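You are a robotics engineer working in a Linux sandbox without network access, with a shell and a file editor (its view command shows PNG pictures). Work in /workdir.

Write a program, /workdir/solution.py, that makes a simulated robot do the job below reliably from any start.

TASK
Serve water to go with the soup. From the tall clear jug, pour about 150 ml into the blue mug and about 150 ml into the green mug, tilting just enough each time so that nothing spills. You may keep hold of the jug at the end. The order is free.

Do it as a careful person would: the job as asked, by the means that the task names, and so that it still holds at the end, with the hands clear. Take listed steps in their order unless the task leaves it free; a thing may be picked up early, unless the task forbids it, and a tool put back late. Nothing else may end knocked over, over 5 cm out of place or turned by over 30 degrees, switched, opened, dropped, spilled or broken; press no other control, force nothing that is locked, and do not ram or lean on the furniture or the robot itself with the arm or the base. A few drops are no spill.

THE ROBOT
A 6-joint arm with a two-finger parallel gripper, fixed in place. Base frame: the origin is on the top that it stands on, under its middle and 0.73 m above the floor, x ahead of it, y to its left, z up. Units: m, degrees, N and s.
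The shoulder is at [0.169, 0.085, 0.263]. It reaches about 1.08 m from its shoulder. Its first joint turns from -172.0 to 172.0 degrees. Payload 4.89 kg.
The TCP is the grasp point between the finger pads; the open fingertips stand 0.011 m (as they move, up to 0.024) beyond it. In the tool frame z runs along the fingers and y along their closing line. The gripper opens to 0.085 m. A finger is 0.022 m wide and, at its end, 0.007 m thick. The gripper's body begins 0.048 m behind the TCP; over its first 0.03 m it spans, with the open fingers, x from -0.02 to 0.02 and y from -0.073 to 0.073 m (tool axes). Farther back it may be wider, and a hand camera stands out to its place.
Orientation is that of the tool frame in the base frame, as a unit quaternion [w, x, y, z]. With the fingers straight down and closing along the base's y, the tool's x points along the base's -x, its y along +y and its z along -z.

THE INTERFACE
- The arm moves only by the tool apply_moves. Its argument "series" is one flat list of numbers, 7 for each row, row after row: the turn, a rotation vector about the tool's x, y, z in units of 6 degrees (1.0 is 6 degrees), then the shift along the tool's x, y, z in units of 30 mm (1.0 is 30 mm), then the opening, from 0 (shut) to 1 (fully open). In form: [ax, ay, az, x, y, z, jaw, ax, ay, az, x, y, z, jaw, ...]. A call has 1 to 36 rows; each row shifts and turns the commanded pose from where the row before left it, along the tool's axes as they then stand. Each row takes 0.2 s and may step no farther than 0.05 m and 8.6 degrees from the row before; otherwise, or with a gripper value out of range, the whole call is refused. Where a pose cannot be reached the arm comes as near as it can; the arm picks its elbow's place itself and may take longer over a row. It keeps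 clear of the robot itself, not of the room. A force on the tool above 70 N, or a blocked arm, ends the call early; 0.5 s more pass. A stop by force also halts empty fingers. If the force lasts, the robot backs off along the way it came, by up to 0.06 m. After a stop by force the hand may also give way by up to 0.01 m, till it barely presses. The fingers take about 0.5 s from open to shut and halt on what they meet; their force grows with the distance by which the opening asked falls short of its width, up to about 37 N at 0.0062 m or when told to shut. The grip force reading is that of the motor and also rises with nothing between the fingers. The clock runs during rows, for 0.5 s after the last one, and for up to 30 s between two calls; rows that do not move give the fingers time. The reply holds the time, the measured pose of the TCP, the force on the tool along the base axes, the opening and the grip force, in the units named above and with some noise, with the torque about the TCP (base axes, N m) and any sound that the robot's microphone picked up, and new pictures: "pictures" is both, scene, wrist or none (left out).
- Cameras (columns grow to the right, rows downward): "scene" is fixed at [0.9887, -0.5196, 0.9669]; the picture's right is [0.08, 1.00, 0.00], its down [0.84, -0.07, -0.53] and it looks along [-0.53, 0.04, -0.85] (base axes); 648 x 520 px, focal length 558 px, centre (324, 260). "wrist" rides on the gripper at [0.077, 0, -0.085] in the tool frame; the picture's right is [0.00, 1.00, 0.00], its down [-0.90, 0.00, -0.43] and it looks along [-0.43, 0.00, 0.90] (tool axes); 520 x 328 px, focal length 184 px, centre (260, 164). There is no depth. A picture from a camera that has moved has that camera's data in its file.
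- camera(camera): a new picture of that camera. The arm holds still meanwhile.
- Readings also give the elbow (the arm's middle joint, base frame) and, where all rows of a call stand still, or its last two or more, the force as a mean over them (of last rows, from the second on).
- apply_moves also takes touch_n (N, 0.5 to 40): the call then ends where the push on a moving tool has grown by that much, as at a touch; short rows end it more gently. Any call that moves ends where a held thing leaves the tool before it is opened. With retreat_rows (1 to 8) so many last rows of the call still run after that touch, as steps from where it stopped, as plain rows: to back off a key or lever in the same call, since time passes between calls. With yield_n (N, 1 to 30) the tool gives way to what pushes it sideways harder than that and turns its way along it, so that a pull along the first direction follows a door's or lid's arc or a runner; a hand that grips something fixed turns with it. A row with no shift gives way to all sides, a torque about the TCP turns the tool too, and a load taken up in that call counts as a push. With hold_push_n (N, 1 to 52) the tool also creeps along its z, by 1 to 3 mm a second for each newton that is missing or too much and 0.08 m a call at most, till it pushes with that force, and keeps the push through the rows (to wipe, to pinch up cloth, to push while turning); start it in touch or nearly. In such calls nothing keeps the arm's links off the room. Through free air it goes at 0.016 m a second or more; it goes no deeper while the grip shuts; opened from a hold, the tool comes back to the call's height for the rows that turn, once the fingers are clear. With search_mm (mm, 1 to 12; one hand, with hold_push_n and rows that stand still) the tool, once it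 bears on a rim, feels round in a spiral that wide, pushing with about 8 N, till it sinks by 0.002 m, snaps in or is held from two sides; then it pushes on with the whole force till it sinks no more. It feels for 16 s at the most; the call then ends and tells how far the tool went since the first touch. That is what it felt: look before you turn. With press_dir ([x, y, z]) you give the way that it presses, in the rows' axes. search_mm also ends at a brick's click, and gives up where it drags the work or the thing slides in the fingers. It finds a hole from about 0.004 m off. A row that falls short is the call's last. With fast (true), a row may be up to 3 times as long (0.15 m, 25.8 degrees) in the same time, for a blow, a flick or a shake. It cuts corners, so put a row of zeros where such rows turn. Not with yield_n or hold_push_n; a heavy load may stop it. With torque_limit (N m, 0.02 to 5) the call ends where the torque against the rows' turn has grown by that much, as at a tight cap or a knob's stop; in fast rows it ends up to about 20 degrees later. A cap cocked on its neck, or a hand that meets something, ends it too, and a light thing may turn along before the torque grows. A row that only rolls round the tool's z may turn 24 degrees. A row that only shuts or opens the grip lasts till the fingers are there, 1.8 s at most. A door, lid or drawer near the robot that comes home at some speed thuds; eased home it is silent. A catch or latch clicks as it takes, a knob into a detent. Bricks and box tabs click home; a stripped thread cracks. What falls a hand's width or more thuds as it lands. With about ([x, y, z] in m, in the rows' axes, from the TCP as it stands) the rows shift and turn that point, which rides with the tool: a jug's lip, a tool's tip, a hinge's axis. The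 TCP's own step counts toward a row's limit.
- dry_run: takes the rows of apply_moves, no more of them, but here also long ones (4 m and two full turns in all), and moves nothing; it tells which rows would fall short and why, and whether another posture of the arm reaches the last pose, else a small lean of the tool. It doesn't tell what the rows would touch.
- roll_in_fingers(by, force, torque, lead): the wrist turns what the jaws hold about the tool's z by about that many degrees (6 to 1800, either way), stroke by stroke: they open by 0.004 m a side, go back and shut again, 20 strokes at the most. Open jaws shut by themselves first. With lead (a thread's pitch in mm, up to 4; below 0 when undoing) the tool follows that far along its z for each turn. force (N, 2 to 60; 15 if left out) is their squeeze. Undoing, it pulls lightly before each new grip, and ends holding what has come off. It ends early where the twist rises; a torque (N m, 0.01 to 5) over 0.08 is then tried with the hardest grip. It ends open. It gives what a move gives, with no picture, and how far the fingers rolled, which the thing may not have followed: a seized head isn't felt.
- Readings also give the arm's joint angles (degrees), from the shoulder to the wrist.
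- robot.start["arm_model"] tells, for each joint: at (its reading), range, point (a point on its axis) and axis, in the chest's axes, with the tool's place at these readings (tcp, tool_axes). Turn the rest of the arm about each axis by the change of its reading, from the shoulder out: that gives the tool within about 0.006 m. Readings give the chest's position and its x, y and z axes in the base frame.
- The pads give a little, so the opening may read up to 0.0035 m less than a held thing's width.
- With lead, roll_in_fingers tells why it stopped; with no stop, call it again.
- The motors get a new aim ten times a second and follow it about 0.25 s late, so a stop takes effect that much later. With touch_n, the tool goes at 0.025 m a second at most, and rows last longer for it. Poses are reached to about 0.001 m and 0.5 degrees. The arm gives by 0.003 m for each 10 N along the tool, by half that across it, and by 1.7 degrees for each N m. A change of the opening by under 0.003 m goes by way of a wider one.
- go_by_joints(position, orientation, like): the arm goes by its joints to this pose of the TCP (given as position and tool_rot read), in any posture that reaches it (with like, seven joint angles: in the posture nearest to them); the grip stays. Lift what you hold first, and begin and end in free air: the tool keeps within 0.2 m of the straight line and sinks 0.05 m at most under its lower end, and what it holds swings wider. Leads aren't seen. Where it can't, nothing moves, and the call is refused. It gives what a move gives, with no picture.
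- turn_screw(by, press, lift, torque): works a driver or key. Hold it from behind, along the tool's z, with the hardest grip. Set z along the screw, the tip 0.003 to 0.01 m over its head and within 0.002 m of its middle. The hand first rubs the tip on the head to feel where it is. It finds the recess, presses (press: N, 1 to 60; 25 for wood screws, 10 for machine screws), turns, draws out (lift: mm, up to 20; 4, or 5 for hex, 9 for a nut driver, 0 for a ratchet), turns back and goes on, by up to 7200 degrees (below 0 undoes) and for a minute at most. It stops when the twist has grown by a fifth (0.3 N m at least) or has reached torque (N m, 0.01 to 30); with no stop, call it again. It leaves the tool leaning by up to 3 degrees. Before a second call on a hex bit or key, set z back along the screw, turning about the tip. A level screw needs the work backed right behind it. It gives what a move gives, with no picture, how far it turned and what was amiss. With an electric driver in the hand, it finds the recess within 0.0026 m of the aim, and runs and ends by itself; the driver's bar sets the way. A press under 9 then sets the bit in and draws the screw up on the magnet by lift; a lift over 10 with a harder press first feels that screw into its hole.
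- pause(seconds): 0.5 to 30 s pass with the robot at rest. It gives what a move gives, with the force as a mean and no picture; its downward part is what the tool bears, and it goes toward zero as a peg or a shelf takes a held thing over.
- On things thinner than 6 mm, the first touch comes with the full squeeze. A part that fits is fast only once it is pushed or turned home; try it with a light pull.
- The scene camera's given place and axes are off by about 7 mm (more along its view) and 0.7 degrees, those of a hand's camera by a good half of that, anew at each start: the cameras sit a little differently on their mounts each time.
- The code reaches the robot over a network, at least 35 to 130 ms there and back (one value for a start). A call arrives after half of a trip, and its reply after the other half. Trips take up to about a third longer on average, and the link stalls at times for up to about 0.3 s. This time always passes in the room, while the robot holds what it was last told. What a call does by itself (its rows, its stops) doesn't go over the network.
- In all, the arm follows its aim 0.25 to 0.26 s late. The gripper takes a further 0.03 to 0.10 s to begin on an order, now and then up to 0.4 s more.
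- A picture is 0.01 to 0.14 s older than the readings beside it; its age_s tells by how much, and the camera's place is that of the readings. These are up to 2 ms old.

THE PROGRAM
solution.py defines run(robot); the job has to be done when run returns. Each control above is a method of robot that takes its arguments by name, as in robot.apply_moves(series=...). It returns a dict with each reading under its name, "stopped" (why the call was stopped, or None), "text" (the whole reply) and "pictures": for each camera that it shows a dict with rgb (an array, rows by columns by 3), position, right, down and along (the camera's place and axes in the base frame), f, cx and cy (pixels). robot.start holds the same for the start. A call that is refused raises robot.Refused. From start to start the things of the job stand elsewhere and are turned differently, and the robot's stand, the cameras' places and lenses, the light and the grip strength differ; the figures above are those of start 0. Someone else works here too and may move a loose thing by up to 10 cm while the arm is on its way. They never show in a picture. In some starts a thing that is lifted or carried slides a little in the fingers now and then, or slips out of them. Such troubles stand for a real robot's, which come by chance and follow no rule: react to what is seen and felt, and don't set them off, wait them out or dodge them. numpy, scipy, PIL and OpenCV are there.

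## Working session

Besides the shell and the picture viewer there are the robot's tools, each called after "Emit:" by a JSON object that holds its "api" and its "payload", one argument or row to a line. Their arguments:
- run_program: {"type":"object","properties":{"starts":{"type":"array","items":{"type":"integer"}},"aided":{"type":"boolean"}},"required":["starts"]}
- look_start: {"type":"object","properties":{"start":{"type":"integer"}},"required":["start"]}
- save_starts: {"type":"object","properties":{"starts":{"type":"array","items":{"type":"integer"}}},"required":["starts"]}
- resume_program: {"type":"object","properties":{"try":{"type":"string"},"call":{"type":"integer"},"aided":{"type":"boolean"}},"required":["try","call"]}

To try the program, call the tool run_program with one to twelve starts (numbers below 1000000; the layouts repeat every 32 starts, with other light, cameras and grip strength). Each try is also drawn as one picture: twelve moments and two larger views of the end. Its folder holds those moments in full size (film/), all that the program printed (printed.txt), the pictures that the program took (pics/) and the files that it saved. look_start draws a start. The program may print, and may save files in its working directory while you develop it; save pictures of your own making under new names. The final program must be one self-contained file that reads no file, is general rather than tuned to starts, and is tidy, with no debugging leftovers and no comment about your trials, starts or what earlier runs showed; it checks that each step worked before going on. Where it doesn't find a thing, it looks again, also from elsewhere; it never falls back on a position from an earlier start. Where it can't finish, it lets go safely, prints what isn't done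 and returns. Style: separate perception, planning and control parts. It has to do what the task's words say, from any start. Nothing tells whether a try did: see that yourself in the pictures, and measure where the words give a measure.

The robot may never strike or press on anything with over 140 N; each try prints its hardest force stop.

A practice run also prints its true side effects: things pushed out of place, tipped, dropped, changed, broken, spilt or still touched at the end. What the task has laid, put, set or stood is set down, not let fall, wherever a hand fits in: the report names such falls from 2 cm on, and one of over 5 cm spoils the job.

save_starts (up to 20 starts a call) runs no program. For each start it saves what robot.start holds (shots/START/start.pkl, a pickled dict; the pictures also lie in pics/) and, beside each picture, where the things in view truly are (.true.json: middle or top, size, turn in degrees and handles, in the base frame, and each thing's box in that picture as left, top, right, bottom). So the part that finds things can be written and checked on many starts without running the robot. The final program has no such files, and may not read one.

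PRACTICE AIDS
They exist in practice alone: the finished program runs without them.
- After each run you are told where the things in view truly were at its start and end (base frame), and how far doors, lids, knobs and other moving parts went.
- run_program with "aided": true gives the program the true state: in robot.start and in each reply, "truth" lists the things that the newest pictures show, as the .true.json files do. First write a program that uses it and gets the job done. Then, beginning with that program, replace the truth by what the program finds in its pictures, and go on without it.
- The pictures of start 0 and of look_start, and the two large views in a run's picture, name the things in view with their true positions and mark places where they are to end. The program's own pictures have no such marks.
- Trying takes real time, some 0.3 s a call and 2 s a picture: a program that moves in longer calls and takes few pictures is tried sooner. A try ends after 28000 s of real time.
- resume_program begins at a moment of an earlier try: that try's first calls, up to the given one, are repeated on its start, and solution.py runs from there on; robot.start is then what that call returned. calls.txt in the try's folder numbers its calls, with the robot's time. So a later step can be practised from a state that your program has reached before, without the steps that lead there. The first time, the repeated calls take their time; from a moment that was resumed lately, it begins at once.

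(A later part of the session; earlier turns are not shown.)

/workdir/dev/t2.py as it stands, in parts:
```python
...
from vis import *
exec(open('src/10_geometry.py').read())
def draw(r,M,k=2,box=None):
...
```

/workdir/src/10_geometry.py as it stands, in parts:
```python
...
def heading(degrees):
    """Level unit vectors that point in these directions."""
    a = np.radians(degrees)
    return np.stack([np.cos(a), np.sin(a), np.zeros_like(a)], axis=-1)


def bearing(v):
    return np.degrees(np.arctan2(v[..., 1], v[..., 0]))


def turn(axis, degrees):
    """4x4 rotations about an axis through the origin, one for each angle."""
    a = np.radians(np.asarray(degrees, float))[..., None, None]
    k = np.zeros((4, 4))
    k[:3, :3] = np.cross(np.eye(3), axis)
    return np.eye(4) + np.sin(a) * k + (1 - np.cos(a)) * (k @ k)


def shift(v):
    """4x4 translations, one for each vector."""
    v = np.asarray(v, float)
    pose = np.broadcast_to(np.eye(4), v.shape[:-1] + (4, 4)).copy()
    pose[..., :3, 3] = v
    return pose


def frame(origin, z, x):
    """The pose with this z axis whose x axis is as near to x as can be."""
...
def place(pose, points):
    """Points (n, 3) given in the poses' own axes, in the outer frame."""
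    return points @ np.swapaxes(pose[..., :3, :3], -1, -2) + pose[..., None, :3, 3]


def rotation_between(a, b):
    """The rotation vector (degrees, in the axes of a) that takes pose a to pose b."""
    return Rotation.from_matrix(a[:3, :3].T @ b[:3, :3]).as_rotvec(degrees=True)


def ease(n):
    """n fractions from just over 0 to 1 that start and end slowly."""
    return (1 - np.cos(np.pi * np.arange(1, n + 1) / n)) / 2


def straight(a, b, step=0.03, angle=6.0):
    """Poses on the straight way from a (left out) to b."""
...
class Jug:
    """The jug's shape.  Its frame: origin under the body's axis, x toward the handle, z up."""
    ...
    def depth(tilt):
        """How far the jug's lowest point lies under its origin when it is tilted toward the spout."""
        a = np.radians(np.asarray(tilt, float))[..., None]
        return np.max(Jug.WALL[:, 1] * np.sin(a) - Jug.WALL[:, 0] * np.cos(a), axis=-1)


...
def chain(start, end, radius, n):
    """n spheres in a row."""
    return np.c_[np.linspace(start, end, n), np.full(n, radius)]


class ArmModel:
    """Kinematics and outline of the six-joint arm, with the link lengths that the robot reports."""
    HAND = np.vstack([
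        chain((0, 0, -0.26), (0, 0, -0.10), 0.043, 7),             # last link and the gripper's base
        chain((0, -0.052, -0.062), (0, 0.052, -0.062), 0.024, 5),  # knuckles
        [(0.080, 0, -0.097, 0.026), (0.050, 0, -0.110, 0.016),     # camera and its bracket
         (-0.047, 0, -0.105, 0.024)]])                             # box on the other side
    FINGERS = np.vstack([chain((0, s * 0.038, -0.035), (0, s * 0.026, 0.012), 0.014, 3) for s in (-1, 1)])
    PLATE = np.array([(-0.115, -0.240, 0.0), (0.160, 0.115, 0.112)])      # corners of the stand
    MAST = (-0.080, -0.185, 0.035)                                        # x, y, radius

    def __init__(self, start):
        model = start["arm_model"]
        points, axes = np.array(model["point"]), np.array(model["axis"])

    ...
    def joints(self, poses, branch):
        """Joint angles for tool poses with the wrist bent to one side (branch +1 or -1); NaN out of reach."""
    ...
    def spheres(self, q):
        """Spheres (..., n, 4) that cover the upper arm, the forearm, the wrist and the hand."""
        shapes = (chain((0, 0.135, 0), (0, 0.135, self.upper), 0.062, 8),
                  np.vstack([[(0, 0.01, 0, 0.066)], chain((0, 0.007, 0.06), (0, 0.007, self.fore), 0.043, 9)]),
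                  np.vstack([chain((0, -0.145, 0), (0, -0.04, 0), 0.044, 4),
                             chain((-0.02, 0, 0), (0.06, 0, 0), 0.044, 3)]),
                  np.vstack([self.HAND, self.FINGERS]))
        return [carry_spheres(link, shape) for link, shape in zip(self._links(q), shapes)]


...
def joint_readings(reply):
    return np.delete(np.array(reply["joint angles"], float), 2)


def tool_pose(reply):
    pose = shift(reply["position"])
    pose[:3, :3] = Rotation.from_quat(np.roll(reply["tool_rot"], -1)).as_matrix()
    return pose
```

View /workdir/v/a.jpg

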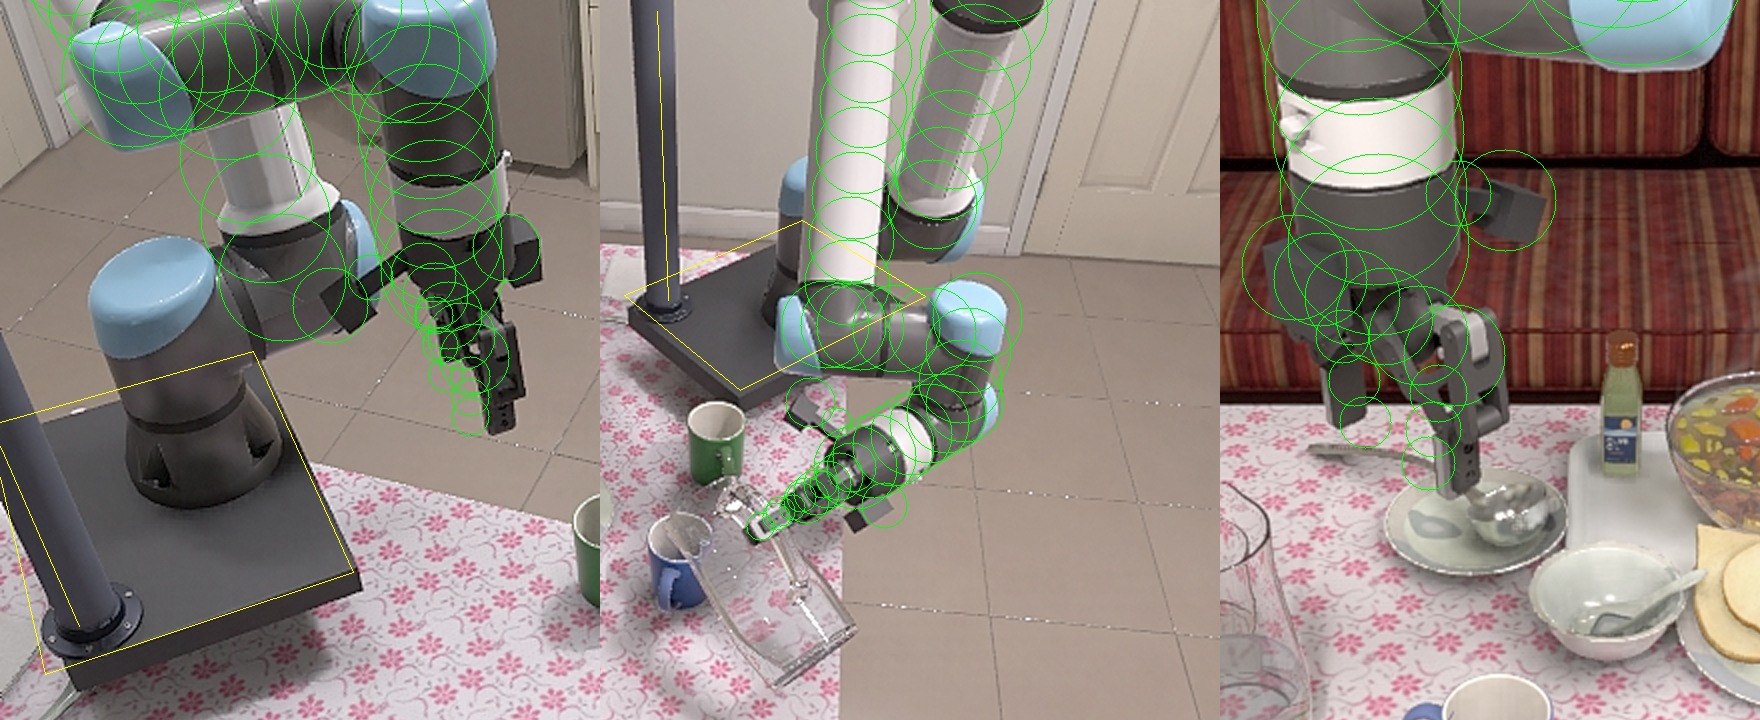

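```bash
cd /workdir; python3 - <<'EOF'
s=open('src/10_geometry.py').read()
s=s.replace("(-0.047, 0, -0.105, 0.024)","(-0.050, 0, -0.098, 0.026)").replace("chain((0, -0.145, 0), (0, -0.04, 0), 0.044, 4)","chain((0, -0.155, 0), (0, -0.04, 0), 0.045, 4)")
open('src/10_geometry.py','w').write(s)
EOF
cat > dev/e7.py <<'EOF'
import pickle,time,builtins,datetime
_LOG=open('out.txt','w')
def print(*a,**k): builtins.print(*a,file=_LOG,flush=True)
class A_:
    def __init__(s,robot): s.robot=robot; s.r=robot.start; s.aim=tool_pose(s.r); s.jaw=1.0; s.log=[s.r]; s.M=ArmModel(s.r)
    def note(s,r): s.r=r; s.log.append(r); return r
    def follow(s,poses,jaw=None,**kw):
        if jaw is not None: s.jaw=jaw
        for i in range(0,len(poses),36):
            ser=[]
            for T in poses[i:i+36]:
                ser+=[*(rotation_between(s.aim,T)/6),*(s.aim[:3,:3].T@(T[:3,3]-s.aim[:3,3])/0.03),s.jaw]; s.aim=T
            r=s.note(s.robot.apply_moves(series=[float(x) for x in ser],**kw))
            if r['stopped']: print('STOP',r['stopped']); s.aim=tool_pose(r); return False
        return True
    def line(s,T,step=0.03,**kw): return s.follow(straight(s.aim,T,step),**kw)
    def hold(s,n,**kw): return s.follow([s.aim]*n,**kw)
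    def go(s,T,br):
        q=s.M.joints(T,br)
        try: r=s.note(s.robot.go_by_joints(position=T[:3,3].tolist(),orientation=np.roll(Rotation.from_matrix(T[:3,:3]).as_quat(),1).tolist(),like=np.insert(q,2,0).tolist()))
        except s.robot.Refused as e: print('refused',e,q.round()); return False
        s.aim=tool_pose(r)
        if np.abs(joint_readings(r)-q).max()>3: print('other posture',q.round(),joint_readings(r))
        return True
def things(r):
    out=[]
    for t in r['truth']:
        if t['name'] in('mug','water jug'): out.append((np.array(t['centre'])*[1,1,0]-(0.019 if t['name']=='mug' else 0.028)*heading(t['yaw']),t['yaw'],t))
    return out
def run(robot):
    A=A_(robot); M=A.M; th=things(A.r); t0=time.monotonic()
    A.line(shift((0.42-A.aim[2,3])*Z)@A.aim)
    mid=np.mean([bearing(t[0]-M.shoulder) for t in th]); out=heading(mid); left=heading(mid+90)
    for rad,lat,side,lean in [(0.40,0.12,1,0),(0.62,0.12,1,0),(0.84,0.10,1,20),(0.84,-0.10,-1,20),(0.62,-0.12,-1,0),(0.42,-0.10,-1,0)]:
        T=frame(M.shoulder*[1,1,0]+rad*out+lat*left+0.36*Z,-Z+np.tan(np.radians(lean))*out,side*left)
        if A.go(T,1): A.hold(1,pictures='wrist')
    A.note(robot.camera(camera='scene')); print('survey',A.r.get('time'),time.monotonic()-t0)
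    A.hold(1)
    c,yaw,_=things(A.r)[0]; J=shift(c)@turn(Z,yaw); beta=15
    G=shift((0.106,0,0.128))@turn(Y,8)@frame(np.zeros(3),-Y*np.cos(np.radians(beta))-Z*np.sin(np.radians(beta)),Z)@shift(0.002*Z)
    pre=J@G@shift(-0.08*Z)
    if np.isnan(M.joints(J@G,-1)).any() or not A.go(shift(0.22*Z)@pre,-1): print('no grasp'); pickle.dump(A.log,open('log.pkl','wb')); return
    A.line(pre,jaw=0.45,pictures='both')
    c,yaw,_=things(A.r)[0]; J2=shift(c)@turn(Z,yaw); print('moved',np.abs(J2-J).max().round(3))
    if np.abs(J2-J).max()>0.005: pickle.dump(A.log,open('log.pkl','wb')); return
    A.line(J@G,step=0.01,touch_n=6); A.hold(1,jaw=0.25); A.hold(5,jaw=0,pictures='wrist')
    def rel(tag):
        j=things(A.r)[0][2]; K=np.linalg.inv(tool_pose(A.r)@np.linalg.inv(G)); hd,cc=place(K,np.array([j['handles'][0],j['centre']])); d=hd-cc
        print(tag,'t',A.r['time'],'tilt',j['tilt'],'rel %.1f'%np.degrees(np.arctan2(d[2],d[0])-np.arctan2(.029,.081)),'Fz',A.r['mean force'][2],'gap',A.r['finger_gap'],A.r['finger_force'],'dh',((hd-[.109,0,.134])*1000).round(),'dc',((cc-[.028,0,.105])*1000).round(),'real %d'%(time.monotonic()-t0))
    rel('shut')
    def tip(t):
        t=np.asarray(t,float); lift=np.interp(t,[0,20,35,52],[0,-0.001,0.004,0.03])
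        return J@shift((Jug.depth(t)+lift)[...,None]*Z-(0.052*(1-np.cos(np.radians(t))))[...,None]*X)@turn(Y,-t)@G
    for a,b in [(0,20),(20,35),(35,52)]: A.follow(tip(np.linspace(a,b,9)[1:])); A.hold(3); rel('tip')
    low=A.aim; A.line(shift(0.11*Z)@A.aim,step=0.01); A.hold(3,pictures='wrist'); rel('high'); high=A.aim
    far=shift(-0.2*out)@high
    for k in range(3):
        for a,b in((high,far),(far,high)):
            A.follow([shift((b[:3,3]-a[:3,3])*s)@a for s in ease(20)]); A.hold(3); rel('carry')
    A.hold(1,pictures='wrist')
    A.line(low,step=0.01)
    for a,b in [(52,35),(35,20),(20,0)]: A.follow(tip(np.linspace(a,b,9)[1:])); A.hold(3); rel('down')
    A.hold(1,jaw=0.25); A.hold(3,jaw=0.45); A.line(pre,step=0.015); A.line(shift(0.22*Z)@pre,pictures='scene')
    pickle.dump(A.log,open('log.pkl','wb'))
EOF
cat src/10_geometry.py dev/e7.py > solution.py
```

```text
(no output)
```

Emit:
{"api": "run_program", "payload": {
  "starts": [3,4,13,26,29,34,35,36,45,61,7,8],
  "aided": true
}}

```text
start 3: the program ran to its end; ended at 110 s after 52 calls; force stops 0; side effects: none; picture: runs/009_start3/film.png
truly, at the start (base frame, m): water jug middle [0.663, -0.657, 0.105], turned 27.0 degrees; mug middle [0.421, -0.558, 0.048], turned -135.0 degrees; mug middle [0.21, -0.256, 0.048], turned 102.0 degrees; tomato piece middle [0.045, -0.587, 0.095], turned 135.0 degrees; bottle cap middle [0.041, -0.745, 0.137], turned 132.0 degrees; marrow piece middle [0.09, -0.602, 0.093], turned 135.0 degrees; tomato piece middle [0.041, -0.556, 0.091], turned 135.0 degrees; marrow piece middle [0.023, -0.529, 0.093], turned 135.0 degrees; marrow piece middle [0.068, -0.633, 0.092], turned 135.0 degrees; onion piece middle [0.038, -0.638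, 0.093], turned 135.0 degrees; marrow piece middle [0.014, -0.511, 0.094], turned 135.0 degrees; tomato piece middle [-0.006, -0.558, 0.092], turned 135.0 degrees; tomato piece middle [0.014, -0.612, 0.09], turned 135.0 degrees; cabbage piece middle [-0.023, -0.589, 0.095], turned 135.0 degrees; marrow piece middle [0.021, -0.66, 0.094], turned 135.0 degrees; marrow piece middle [-0.019, -0.617, 0.093], turned 135.0 degrees
truly, at the end (base frame, m): water jug middle [0.663, -0.655, 0.105], turned 28.0 degrees; mug middle [0.421, -0.558, 0.048], turned -135.0 degrees; mug middle [0.21, -0.256, 0.048], turned 102.0 degrees

start 4: the program ran to its end; ended at 102 s after 52 calls; force stops 0; side effects: none; picture: runs/009_start4/film.png
truly, at the start (base frame, m): water jug middle [0.504, -0.706, 0.105], turned 46.0 degrees; mug middle [0.583, -0.502, 0.048], turned -40.0 degrees; mug middle [0.362, -0.411, 0.048], turned 137.0 degrees; bottle cap middle [-0.146, -0.627, 0.143], turned 131.0 degrees; marrow piece middle [0.014, -0.582, 0.094], turned 135.0 degrees; marrow piece middle [-0.035, -0.589, 0.095], turned 135.0 degrees; marrow piece middle [0.023, -0.599, 0.093], turned 135.0 degrees; marrow piece middle [0.052, -0.594, 0.094], turned 135.0 degrees; pumpkin piece middle [-0.023, -0.606, 0.092], turned 135.0 degrees; tomato piece middle [-0.006, -0.629, 0.092], turned 135.0 degrees; marrow piece middle [0.069, -0.612, 0.094], turned 135.0 degrees; onion piece middle [-0.052, -0.625, 0.093], turned 135.0 degrees; onion piece middle [-0.029, -0.638, 0.093], turned 135.0 degrees; tomato piece middle [0.041, -0.627, 0.091], turned 135.0 degrees; marrow piece middle [-0.003, -0.654, 0.095], turned 135.0 degrees; cabbage piece middle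 [-0.05, -0.65, 0.096], turned 135.0 degrees
truly, at the end (base frame, m): water jug middle [0.504, -0.717, 0.105], turned 48.0 degrees; mug middle [0.583, -0.502, 0.048], turned -40.0 degrees; mug middle [0.362, -0.411, 0.048], turned 137.0 degrees; soup bowl middle [0.23, -0.646, 0.028], turned 135.0 degrees; tumbler middle [0.46, -0.884, 0.046], turned 135.0 degrees; soup spoon middle [0.21, -0.627, 0.038], turned 132.0 degrees

start 13: the program ran to its end; ended at 103 s after 52 calls; force stops 0; side effects: none; picture: runs/009_start13/film.png
truly, at the start (base frame, m): water jug middle [0.582, -0.671, 0.105], turned 40.0 degrees; mug middle [0.448, -0.514, 0.048], turned 27.0 degrees; mug middle [0.551, -0.411, 0.048], turned -121.0 degrees; marrow piece middle [0.069, -0.541, 0.094], turned 135.0 degrees; marrow piece middle [0.085, -0.579, 0.094], turned 135.0 degrees; green pepper piece middle [0.069, -0.586, 0.094], turned 135.0 degrees; marrow piece middle [0.023, -0.529, 0.093], turned 135.0 degrees; tomato piece middle [0.045, -0.587, 0.095], turned 135.0 degrees; tomato piece middle [0.041, -0.556, 0.091], turned 135.0 degrees; marrow piece middle [0.014, -0.511, 0.094], turned 135.0 degrees; marrow piece middle [0.09, -0.602, 0.093], turned 135.0 degrees; marrow piece middle [-0.003, -0.583, 0.095], turned 135.0 degrees; tomato piece middle [-0.006, -0.558, 0.092], turned 135.0 degrees; marrow piece middle [0.068, -0.633, 0.092], turned 135.0 degrees; pumpkin piece middle [-0.023, -0.535, 0.092], turned 135.0 degrees; marrow piece middle [-0.035, -0.519, 0.095], turned 135.0 degrees
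truly, at the end (base frame, m): water jug middle [0.58, -0.676, 0.105], turned 42.0 degrees; mug middle [0.448, -0.514, 0.048], turned 27.0 degrees; mug middle [0.551, -0.411, 0.048], turned -121.0 degrees

start 26: the program ran to its end; ended at 103 s after 52 calls; force stops 0; side effects: tumbler was pushed out of place; picture: runs/009_start26/film.png
truly, at the start (base frame, m): water jug middle [0.616, -0.728, 0.105], turned 63.0 degrees; mug middle [0.451, -0.515, 0.048], turned 152.0 degrees; mug middle [0.392, -0.327, 0.048], turned 61.0 degrees; marrow piece middle [0.034, -0.577, 0.094], turned 135.0 degrees; marrow piece middle [0.017, -0.559, 0.094], turned 135.0 degrees; marrow piece middle [0.05, -0.614, 0.094], turned 135.0 degrees; marrow piece middle [-0.022, -0.546, 0.094], turned 135.0 degrees; marrow piece middle [-0.012, -0.564, 0.093], turned 135.0 degrees; green pepper piece middle [0.034, -0.622, 0.094], turned 135.0 degrees; tomato piece middle [0.006, -0.592, 0.091], turned 135.0 degrees; marrow piece middle [0.054, -0.637, 0.093], turned 135.0 degrees; tomato piece middle [0.01, -0.622, 0.095], turned 135.0 degrees; cabbage piece middle [0.024, -0.653, 0.096], turned 135.0 degrees; bread slice middle [0.067, -0.508, 0.039]; tomato piece middle [-0.041, -0.593, 0.092], turned 135.0 degrees; pumpkin piece middle [-0.058, -0.57, 0.092], turned 135.0 degrees
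truly, at the end (base frame, m): water jug middle [0.617, -0.732, 0.105], turned 67.0 degrees; mug middle [0.452, -0.514, 0.048], turned 152.0 degrees; mug middle [0.392, -0.327, 0.048], turned 61.0 degrees

start 29: the program ran to its end; ended at 109 s after 52 calls; force stops 0; side effects: spilled 5 ml or g; something was spilt; picture: runs/009_start29/film.png
truly, at the start (base frame, m): water jug middle [0.58, -0.634, 0.105], turned 27.0 degrees; mug middle [0.568, -0.409, 0.048], turned 40.0 degrees; mug middle [0.396, -0.477, 0.048], turned 86.0 degrees; marrow piece middle [0.085, -0.579, 0.094], turned 135.0 degrees; marrow piece middle [0.09, -0.602, 0.093], turned 135.0 degrees; marrow piece middle [0.082, -0.558, 0.094], turned 135.0 degrees; green pepper piece middle [0.069, -0.586, 0.094], turned 135.0 degrees; marrow piece middle [0.069, -0.541, 0.094], turned 135.0 degrees; marrow piece middle [0.068, -0.633, 0.092], turned 135.0 degrees; tomato piece middle [0.045, -0.587, 0.095], turned 135.0 degrees; marrow piece middle [0.052, -0.524, 0.094], turned 135.0 degrees; tomato piece middle [0.041, -0.556, 0.091], turned 135.0 degrees; bottle cap middle [0.041, -0.745, 0.137], turned 132.0 degrees; marrow piece middle [0.048, -0.661, 0.095], turned 135.0 degrees; onion piece middle [0.038, -0.638, 0.093], turned 135.0 degrees; marrow piece middle [0.023, -0.529, 0.093], turned 135.0 degrees
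truly, at the end (base frame, m): water jug middle [0.58, -0.632, 0.105], turned 26.0 degrees; mug middle [0.568, -0.409, 0.048], turned 40.0 degrees; mug middle [0.396, -0.477, 0.048], turned 86.0 degrees

start 34: the program ran to its end; ended at 109 s after 52 calls; force stops 0; side effects: none; picture: runs/009_start34/film.png
truly, at the start (base frame, m): water jug middle [0.641, -0.669, 0.105], turned 50.0 degrees; mug middle [0.311, -0.444, 0.048], turned -54.0 degrees; mug middle [0.18, -0.273, 0.048], turned -25.0 degrees; marrow piece middle [-0.022, -0.546, 0.094], turned 135.0 degrees; marrow piece middle [-0.012, -0.564, 0.093], turned 135.0 degrees; marrow piece middle [-0.071, -0.554, 0.095], turned 135.0 degrees; marrow piece middle [0.034, -0.577, 0.094], turned 135.0 degrees; pumpkin piece middle [-0.058, -0.57, 0.092], turned 135.0 degrees; tomato piece middle [-0.041, -0.593, 0.092], turned 135.0 degrees; tomato piece middle [0.006, -0.592, 0.091], turned 135.0 degrees; bottle cap middle [-0.181, -0.592, 0.143], turned 131.0 degrees; marrow piece middle [-0.038, -0.618, 0.095], turned 135.0 degrees; onion piece middle [-0.065, -0.602, 0.093], turned 135.0 degrees; tomato piece middle [0.01, -0.622, 0.095], turned 135.0 degrees; onion piece middle [-0.087, -0.59, 0.093], turned 135.0 degrees; cabbage piece middle [-0.058, -0.624, 0.095], turned 135.0 degrees
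truly, at the end (base frame, m): water jug middle [0.643, -0.666, 0.105], turned 49.0 degrees; mug middle [0.311, -0.444, 0.048], turned -54.0 degrees; mug middle [0.18, -0.273, 0.048], turned -25.0 degrees

start 35: the program ran to its end; ended at 105 s after 52 calls; force stops 0; side effects: none; picture: runs/009_start35/film.png
truly, at the start (base frame, m): water jug middle [0.663, -0.657, 0.105], turned 27.0 degrees; mug middle [0.421, -0.558, 0.048], turned -135.0 degrees; mug middle [0.21, -0.256, 0.048], turned 102.0 degrees; marrow piece middle [0.069, -0.541, 0.094], turned 135.0 degrees; green pepper piece middle [0.069, -0.586, 0.094], turned 135.0 degrees; marrow piece middle [0.09, -0.602, 0.093], turned 135.0 degrees; tomato piece middle [0.045, -0.587, 0.095], turned 135.0 degrees; tomato piece middle [0.041, -0.556, 0.091], turned 135.0 degrees; marrow piece middle [0.023, -0.529, 0.093], turned 135.0 degrees; marrow piece middle [0.068, -0.633, 0.092], turned 135.0 degrees; marrow piece middle [0.014, -0.511, 0.094], turned 135.0 degrees; onion piece middle [0.038, -0.638, 0.093], turned 135.0 degrees; marrow piece middle [-0.003, -0.583, 0.095], turned 135.0 degrees; tomato piece middle [-0.006, -0.558, 0.092], turned 135.0 degrees; bottle cap middle [0.041, -0.745, 0.137], turned 132.0 degrees; tomato piece middle [0.014, -0.612, 0.09], turned 135.0 degrees
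truly, at the end (base frame, m): water jug middle [0.66, -0.657, 0.105], turned 21.0 degrees; mug middle [0.421, -0.558, 0.048], turned -135.0 degrees; mug middle [0.21, -0.256, 0.048], turned 102.0 degrees

start 36: the program ran to its end; ended at 103 s after 52 calls; force stops 0; side effects: none; picture: runs/009_start36/film.png
truly, at the start (base frame, m): water jug middle [0.504, -0.706, 0.105], turned 46.0 degrees; mug middle [0.583, -0.502, 0.048], turned -40.0 degrees; mug middle [0.362, -0.411, 0.048], turned 137.0 degrees; marrow piece middle [0.082, -0.629, 0.094], turned 135.0 degrees; marrow piece middle [0.069, -0.612, 0.094], turned 135.0 degrees; marrow piece middle [0.052, -0.594, 0.094], turned 135.0 degrees; marrow piece middle [0.085, -0.65, 0.094], turned 135.0 degrees; soup spoon middle [0.21, -0.627, 0.038], turned 132.0 degrees; bread slice middle [0.103, -0.543, 0.039]; marrow piece middle [0.09, -0.673, 0.093], turned 135.0 degrees; bread slice middle [0.126, -0.576, 0.03]; soup bowl middle [0.23, -0.646, 0.028], turned 135.0 degrees; tomato piece middle [0.041, -0.627, 0.091], turned 135.0 degrees; marrow piece middle [0.023, -0.599, 0.093], turned 135.0 degrees; marrow piece middle [0.014, -0.582, 0.094], turned 135.0 degrees; bread plate middle [0.12, -0.538, 0.019], turned 135.0 degrees
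truly, at the end (base frame, m): water jug middle [0.504, -0.703, 0.105], turned 47.0 degrees; mug middle [0.583, -0.502, 0.048], turned -40.0 degrees; mug middle [0.362, -0.411, 0.048], turned 137.0 degrees; soup bowl middle [0.23, -0.646, 0.028], turned 135.0 degrees; tumbler middle [0.46, -0.884, 0.046], turned 135.0 degrees; soup spoon middle [0.21, -0.627, 0.038], turned 132.0 degrees

start 45: the program ran to its end; ended at 103 s after 52 calls; force stops 0; side effects: none; picture: runs/009_start45/film.png
truly, at the start (base frame, m): water jug middle [0.582, -0.671, 0.105], turned 40.0 degrees; mug middle [0.448, -0.514, 0.048], turned 27.0 degrees; mug middle [0.551, -0.411, 0.048], turned -121.0 degrees; marrow piece middle [0.069, -0.541, 0.094], turned 135.0 degrees; marrow piece middle [0.052, -0.524, 0.094], turned 135.0 degrees; marrow piece middle [0.082, -0.558, 0.094], turned 135.0 degrees; marrow piece middle [0.085, -0.579, 0.094], turned 135.0 degrees; marrow piece middle [0.014, -0.511, 0.094], turned 135.0 degrees; marrow piece middle [0.023, -0.529, 0.093], turned 135.0 degrees; green pepper piece middle [0.069, -0.586, 0.094], turned 135.0 degrees; tomato piece middle [0.041, -0.556, 0.091], turned 135.0 degrees; bread slice middle [0.103, -0.473, 0.039]; marrow piece middle [0.09, -0.602, 0.093], turned 135.0 degrees; tomato piece middle [0.045, -0.587, 0.095], turned 135.0 degrees; bread slice middle [0.126, -0.505, 0.03]; cabbage piece middle [0.059, -0.618, 0.096], turned 135.0 degrees
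truly, at the end (base frame, m): water jug middle [0.574, -0.679, 0.105], turned 41.0 degrees; mug middle [0.448, -0.514, 0.048], turned 27.0 degrees; mug middle [0.551, -0.411, 0.048], turned -121.0 degrees

start 61: the program ran to its end; ended at 103 s after 52 calls; force stops 0; side effects: none; picture: runs/009_start61/film.png
truly, at the start (base frame, m): water jug middle [0.58, -0.634, 0.105], turned 27.0 degrees; mug middle [0.568, -0.409, 0.048], turned 40.0 degrees; mug middle [0.396, -0.477, 0.048], turned 86.0 degrees; marrow piece middle [0.069, -0.541, 0.094], turned 135.0 degrees; marrow piece middle [0.014, -0.511, 0.094], turned 135.0 degrees; marrow piece middle [0.023, -0.529, 0.093], turned 135.0 degrees; tomato piece middle [0.041, -0.556, 0.091], turned 135.0 degrees; tomato piece middle [0.045, -0.587, 0.095], turned 135.0 degrees; marrow piece middle [-0.035, -0.519, 0.095], turned 135.0 degrees; tomato piece middle [-0.006, -0.558, 0.092], turned 135.0 degrees; pumpkin piece middle [-0.023, -0.535, 0.092], turned 135.0 degrees; marrow piece middle [0.09, -0.602, 0.093], turned 135.0 degrees; marrow piece middle [-0.003, -0.583, 0.095], turned 135.0 degrees; onion piece middle [-0.029, -0.567, 0.093], turned 135.0 degrees; cabbage piece middle [-0.023, -0.589, 0.095], turned 135.0 degrees; onion piece middle [-0.052, -0.554, 0.093], turned 135.0 degrees
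truly, at the end (base frame, m): water jug middle [0.574, -0.634, 0.105], turned 20.0 degrees; mug middle [0.568, -0.409, 0.048], turned 40.0 degrees; mug middle [0.396, -0.477, 0.048], turned 86.0 degrees

start 7: the program ran to its end; ended at 104 s after 52 calls; force stops 0; side effects: none; picture: runs/009_start7/film.png
truly, at the start (base frame, m): water jug middle [0.433, -0.663, 0.105], turned 56.0 degrees; mug middle [0.537, -0.424, 0.048], turned -99.0 degrees; mug middle [0.405, -0.251, 0.048], turned 45.0 degrees; marrow piece middle [0.088, -0.559, 0.094], turned 135.0 degrees; marrow piece middle [0.105, -0.577, 0.094], turned 135.0 degrees; bread slice middle [0.138, -0.508, 0.039]; marrow piece middle [0.049, -0.546, 0.094], turned 135.0 degrees; marrow piece middle [0.059, -0.564, 0.093], turned 135.0 degrees; marrow piece middle [0.121, -0.614, 0.094], turned 135.0 degrees; bread slice middle [0.106, -0.493, 0.029]; tomato piece middle [0.077, -0.592, 0.091], turned 135.0 degrees; bread plate middle [0.156, -0.503, 0.019], turned 135.0 degrees; bread slice middle [0.162, -0.541, 0.03]; green pepper piece middle [0.104, -0.622, 0.094], turned 135.0 degrees; marrow piece middle [0.125, -0.637, 0.093], turned 135.0 degrees; tomato piece middle [0.081, -0.622, 0.095], turned 135.0 degrees
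truly, at the end (base frame, m): water jug middle [0.431, -0.662, 0.105], turned 56.0 degrees; mug middle [0.537, -0.424, 0.048], turned -99.0 degrees; mug middle [0.405, -0.251, 0.048], turned 45.0 degrees; soup spoon middle [0.246, -0.592, 0.038], turned 132.0 degrees; soup bowl middle [0.265, -0.61, 0.028], turned 135.0 degrees; marrow piece middle [0.121, -0.614, 0.094], turned 135.0 degrees; marrow piece middle [0.125, -0.637, 0.093], turned 135.0 degrees; marrow piece middle [0.105, -0.577, 0.094], turned 135.0 degrees; green pepper piece middle [0.104, -0.622, 0.094], turned 135.0 degrees; bread slice middle [0.162, -0.541, 0.03]; marrow piece middle [0.103, -0.669, 0.092], turned 135.0 degrees; bread slice middle [0.138, -0.508, 0.039]; tomato piece middle [0.081, -0.622, 0.095], turned 135.0 degrees; tomato piece middle [0.077, -0.592, 0.091], turned 135.0 degrees; bread plate middle [0.156, -0.503, 0.019], turned 135.0 degrees; marrow piece middle [0.059, -0.564, 0.093], turned 135.0 degrees

start 8: the program ran to its end; ended at 105 s after 52 calls; force stops 0; side effects: none; picture: runs/009_start8/film.png
truly, at the start (base frame, m): water jug middle [0.472, -0.666, 0.105], turned 44.0 degrees; mug middle [0.357, -0.513, 0.048], turned -60.0 degrees; mug middle [0.214, -0.323, 0.048], turned -127.0 degrees
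truly, at the end (base frame, m): water jug middle [0.471, -0.673, 0.105], turned 35.0 degrees; mug middle [0.357, -0.513, 0.048], turned -60.0 degrees; mug middle [0.214, -0.323, 0.048], turned -127.0 degrees
```

```bash
cd /workdir; for d in $(ls -d runs/009*); do echo $d; grep -E "STOP|refused|other|no grasp|moved" $d/out.txt | cut -c1-200; grep -E "^(high|carry)" $d/out.txt | sed -n '1p;$p' | sed -e 's/  */ /g'; done
```

```text
runs/009_start13
moved 0.0
high t 47.7 tilt 55 rel 3.0 Fz -13.98 gap 0.0149 39.2 dh [-1. -1. -0.] dc [ 0. -0. -5.] real 77
carry t 82.2 tilt 50 rel -2.6 Fz -14.22 gap 0.0149 38.8 dh [-2. -3. -7.] dc [-3. -5. -3.] real 177
runs/009_start26
moved 0.0
STOP stopped in row 3: the arm was blocked (hand on something outside); the commanded pose is now the measured one
high t 45.7 tilt 52 rel 2.5 Fz -14.38 gap 0.0148 39.7 dh [-1. -1. -1.] dc [-0. -0. -4.] real 75
carry t 80.8 tilt 53 rel 2.4 Fz -14.49 gap 0.0148 39.6 dh [-1. -1. -1.] dc [-0. -0. -4.] real 125
runs/009_start29
moved 0.0
high t 50.9 tilt 55 rel 2.8 Fz -14.25 gap 0.0147 30.7 dh [-2. -1. -1.] dc [ 1. 1. -4.] real 144
carry t 86.6 tilt 55 rel 3.7 Fz -14.33 gap 0.0147 31.1 dh [-2. -1. -0.] dc [ 1. 0. -5.] real 234
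runs/009_start3
moved 0.0
high t 52.0 tilt 54 rel 2.5 Fz -14.03 gap 0.0148 31.6 dh [-2. 0. -1.] dc [ 0. -1. -4.] real 76
carry t 87.8 tilt 54 rel 1.8 Fz -14.07 gap 0.0148 31.3 dh [-2. 1. -2.] dc [ 0. -1. -3.] real 134
runs/009_start34
moved 0.0
high t 49.9 tilt 57 rel 4.7 Fz -13.96 gap 0.0149 37.7 dh [-2. -3. 1.] dc [ 2. -3. -5.] real 70
carry t 85.1 tilt 57 rel 4.5 Fz -14.21 gap 0.0149 37.9 dh [-2. -3. 1.] dc [ 2. -2. -5.] real 152
runs/009_start35
moved 0.0
high t 48.1 tilt 45 rel -7.4 Fz -8.43 gap 0.0149 30.5 dh [ -4. 0. -13.] dc [-6. -0. -2.] real 98
carry t 83.1 tilt 45 rel -7.1 Fz -14.36 gap 0.0149 30.9 dh [ -4. -5. -14.] dc [-6. -8. -4.] real 145
runs/009_start36
moved 0.0
high t 47.1 tilt 55 rel 3.2 Fz -14.09 gap 0.0148 26.0 dh [-2. -1. -0.] dc [ 1. -1. -4.] real 60
carry t 81.3 tilt 55 rel 2.4 Fz -14.59 gap 0.0148 25.9 dh [-2. -1. -1.] dc [ 0. -2. -4.] real 204
runs/009_start4
moved 0.0
high t 46.7 tilt 55 rel 2.3 Fz -14.21 gap 0.0146 26.8 dh [-1. -2. -1.] dc [ 1. -3. -4.] real 72
carry t 81.1 tilt 49 rel -3.2 Fz -14.05 gap 0.0146 27.0 dh [-2. -6. -8.] dc [-3. -9. -4.] real 155
runs/009_start45
moved 0.0
high t 47.4 tilt 54 rel 1.5 Fz -14.29 gap 0.015 22.7 dh [-1. 0. -2.] dc [-0. 0. -4.] real 64
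carry t 81.9 tilt 48 rel -3.5 Fz -14.15 gap 0.015 22.9 dh [-3. -1. -8.] dc [-4. -2. -2.] real 122
runs/009_start61
moved 0.0
high t 47.7 tilt 47 rel -5.1 Fz -14.22 gap 0.0147 36.9 dh [ -3. -2. -10.] dc [-5. -4. -3.] real 61
carry t 81.8 tilt 45 rel -7.6 Fz -14.12 gap 0.0147 36.7 dh [ -3. -7. -15.] dc [ -6. -10. -4.] real 123
runs/009_start7
moved 0.0
high t 47.6 tilt 54 rel 2.3 Fz -14.13 gap 0.0148 33.2 dh [-2. -0. -1.] dc [-0. -1. -3.] real 81
carry t 82.8 tilt 54 rel 1.9 Fz -14.21 gap 0.0148 33.7 dh [-2. -0. -2.] dc [ 0. -1. -4.] real 131
runs/009_start8
moved 0.0
high t 48.0 tilt 53 rel 0.7 Fz -14.23 gap 0.0146 42.5 dh [-2. -5. -4.] dc [-1. -6. -5.] real 60
carry t 82.6 tilt 46 rel -6.3 Fz -14.16 gap 0.0146 43.4 dh [ -4. -11. -16.] dc [ -6. -17. -7.] real 112
```

```bash
cd /workdir; cat > dev/t3.py <<'EOF'
import sys,pickle,glob; sys.path.insert(0,'dev')
exec(open('src/10_geometry.py').read())
beta=15
G=shift((0.106,0,0.128))@turn(Y,8)@frame(np.zeros(3),-Y*np.cos(np.radians(beta))-Z*np.sin(np.radians(beta)),Z)@shift(0.002*Z)
for s in (13,34,35,4,45,61,8,29,26):
    L=pickle.load(open(f'runs/009_start{s}/log.pkl','rb')); prev=None; print('start',s)
    for i,r in enumerate(L):
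        if 'finger_gap' not in r or r['finger_gap']>0.02: continue
        j=[t for t in r['truth'] if t['name']=='water jug'][0]
        J=tool_pose(r)@np.linalg.inv(G); K=np.linalg.inv(J); hd,cc=place(K,np.array([j['handles'][0],j['centre']])); d=hd-cc
        v=np.r_[(hd-[.109,0,.134])*1000,(cc-[.028,0,.105])*1000,np.degrees(np.arctan2(d[2],d[0])-np.arctan2(.029,.081))]
        if prev is not None and np.abs(v-prev).max()>2.5: print('  call',i,'t',r['time'],'tilt',j['tilt'],'foot',j['foot_top_z'][0],v.round().astype(int),'F',r['contact_force'],'gap',r['finger_gap'])
        prev=v
EOF
python3 dev/t3.py; grep -n STOP -B2 -A2 runs/009_start26/out.txt | cut -c1-150; sed -n 14,24p runs/009_start26/calls.txt | tr '\n' ';'; grep -E "^(tip|high|carry)" runs/009_start29/out.txt | cut -c1-60
```

```text
start 13
  call 23 t 39.2 tilt 38 foot -0.008 [-1 -1  0  0 -1 -4  3] F [-0.5, 0.2, -9.0] gap 0.0149
  call 31 t 58.1 tilt 53 foot 0.129 [-1 -3 -3 -1 -2 -5  1] F [0.5, 1.3, -14.8] gap 0.0149
  call 37 t 75.3 tilt 50 foot 0.126 [-2 -4 -7 -3 -5 -3 -3] F [-0.5, -0.3, -14.4] gap 0.0149
  call 43 t 87.9 tilt 34 foot -0.008 [ -2  -6  -9  -2 -12  -7  -1] F [1.1, 0.0, -6.3] gap 0.0153
  call 45 t 91.3 tilt 17 foot -0.007 [ -2  -5  -9  -3 -12  -4  -3] F [1.7, 2.7, -0.9] gap 0.0149
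start 34
  call 23 t 41.1 tilt 40 foot -0.008 [-2 -2  1  1 -2 -5  4] F [-1.2, -0.8, -11.6] gap 0.0149
start 35
  call 27 t 47.0 tilt 45 foot 0.12 [ -3   0 -12  -6   0  -2  -7] F [-0.3, 0.2, -8.2] gap 0.0149
  call 31 t 58.4 tilt 45 foot 0.118 [ -3  -5 -14  -5  -8  -4  -7] F [0.1, -0.3, -7.9] gap 0.0149
start 4
  call 39 t 80.0 tilt 49 foot 0.124 [-2 -6 -8 -3 -9 -3 -3] F [-0.2, 0.3, -14.2] gap 0.0146
  call 43 t 86.9 tilt 34 foot -0.007 [ -2  -7  -9  -2 -11  -8  -1] F [0.6, 1.5, -6.9] gap 0.0154
  call 45 t 90.2 tilt 17 foot -0.005 [ -2  -6  -8  -3 -13  -4  -3] F [1.7, 2.7, 0.9] gap 0.0147
start 45
  call 35 t 69.3 tilt 48 foot 0.125 [-2 -2 -7 -4 -2 -2 -4] F [0.7, 0.0, -14.6] gap 0.015
  call 42 t 85.4 tilt 46 foot 0.015 [ -3  -2 -11  -5  -2  -3  -6] F [-0.1, 0.2, -13.3] gap 0.015
  call 43 t 87.6 tilt 32 foot -0.006 [ -2  -1 -12  -3  -2  -7  -3] F [1.1, 0.2, -7.7] gap 0.0155
start 61
  call 25 t 42.7 tilt 47 foot 0.015 [ -3  -2 -10  -4  -4  -2  -5] F [-1.3, 0.1, -14.1] gap 0.0147
  call 33 t 63.6 tilt 45 foot 0.121 [ -3  -5 -13  -6  -5  -3  -7] F [0.2, 0.3, -14.3] gap 0.0147
  call 35 t 69.3 tilt 45 foot 0.121 [ -4  -7 -15  -6 -12  -5  -7] F [0.2, 0.2, -14.5] gap 0.0147
start 8
  call 27 t 46.8 tilt 53 foot 0.126 [-2 -5 -4 -1 -6 -5  1] F [0.1, -0.5, -14.6] gap 0.0146
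  call 29 t 52.6 tilt 50 foot 0.126 [ -2  -8  -8  -3 -13  -5  -2] F [0.3, -0.8, -14.3] gap 0.0146
  call 31 t 58.5 tilt 48 foot 0.12 [ -3  -9 -12  -4 -14  -6  -4] F [0.1, 0.5, -14.5] gap 0.0146
  call 33 t 64.2 tilt 46 foot 0.119 [ -4 -11 -15  -6 -17  -7  -6] F [0.9, -0.1, -14.2] gap 0.0146
  call 43 t 89.1 tilt 31 foot -0.013 [ -4 -16 -17  -6 -20  -9  -5] F [0.7, 2.3, -2.3] gap 0.0146
  call 47 t 95.8 tilt 11 foot -0.014 [ -4 -16 -17  -7 -17  -5  -8] F [0.3, 6.9, 13.1] gap 0.0152
  call 48 t 97.0 tilt 10 foot -0.013 [ -4 -16 -17  -6 -15  -5  -8] F [1.1, 5.9, 11.0] gap 0.0152
start 29
  call 23 t 41.8 tilt 39 foot -0.008 [-2  0  0  1  0 -4  3] F [-0.7, 0.1, -9.8] gap 0.0147
start 26
  call 23 t 38.1 tilt 37 foot -0.008 [-2 -1  0  0 -1 -3  2] F [-2.0, -1.7, -6.7] gap 0.0148
  call 42 t 84.3 tilt 56 foot -0.011 [-1  0  9  4  1 -1  7] F [-1.5, -5.3, 41.4] gap 0.0148
  call 43 t 86.5 tilt 41 foot -0.008 [ 3 -1 39 10  2 25 11] F [3.7, 8.0, 51.7] gap 0.0153
  call 47 t 93.1 tilt 5 foot -0.006 [11  0 37 12 -3 36  1] F [-6.8, -2.9, 22.6] gap 0.0199
  call 48 t 94.8 tilt 0 foot 0.0 [ 5  0 38 10 -2 28  7] F [0.2, -0.4, 4.5] gap 0.0165
14-down t 87.7 tilt 41 rel 10.4 Fz 51.62 gap 0.0153 40.0 dh [ 3. -1. 39.] dc [10.  2. 25.] real 147
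15-down t 91.0 tilt 13 rel -1.3 Fz 19.17 gap 0.0216 39.4 dh [12. -2. 37.] dc [13. -6. 39.] real 150
16:STOP stopped in row 3: the arm was blocked (hand on something outside); the commanded pose is now the measured one
17-down t 94.8 tilt 0 rel 7.5 Fz 19.98 gap 0.0165 39.6 dh [ 5.  0. 38.] dc [10. -2. 28.] real 159
14 19.7 s camera;15 20.5 s apply_moves;16 24.0 s go_by_joints;17 26.1 s apply_moves;18 29.9 s apply_moves;19 30.9 s apply_moves;20 32.6 s apply_moves;21 34.8 s apply_moves;22 36.0 s apply_moves;23 38.1 s apply_moves;24 39.3 s apply_moves;tip t 39.6 tilt 20 rel 0.7 Fz 2.65 gap 0.0156 31.0 dh [-1. -
tip t 43.1 tilt 39 rel 3.9 Fz -11.31 gap 0.0147 30.5 dh [-2.
tip t 46.8 tilt 55 rel 3.5 Fz -14.15 gap 0.0147 30.8 dh [-2.
high t 50.9 tilt 55 rel 2.8 Fz -14.25 gap 0.0147 30.7 dh [-2
carry t 56.9 tilt 55 rel 2.8 Fz -14.19 gap 0.0147 30.9 dh [-
carry t 62.8 tilt 55 rel 3.9 Fz -13.97 gap 0.0147 30.8 dh [-
carry t 68.7 tilt 55 rel 3.0 Fz -14.01 gap 0.0147 30.5 dh [-
carry t 74.8 tilt 55 rel 3.1 Fz -14.09 gap 0.0147 30.8 dh [-
carry t 80.7 tilt 55 rel 3.3 Fz -14.14 gap 0.0147 30.6 dh [-
carry t 86.6 tilt 55 rel 3.7 Fz -14.33 gap 0.0147 31.1 dh [-
```

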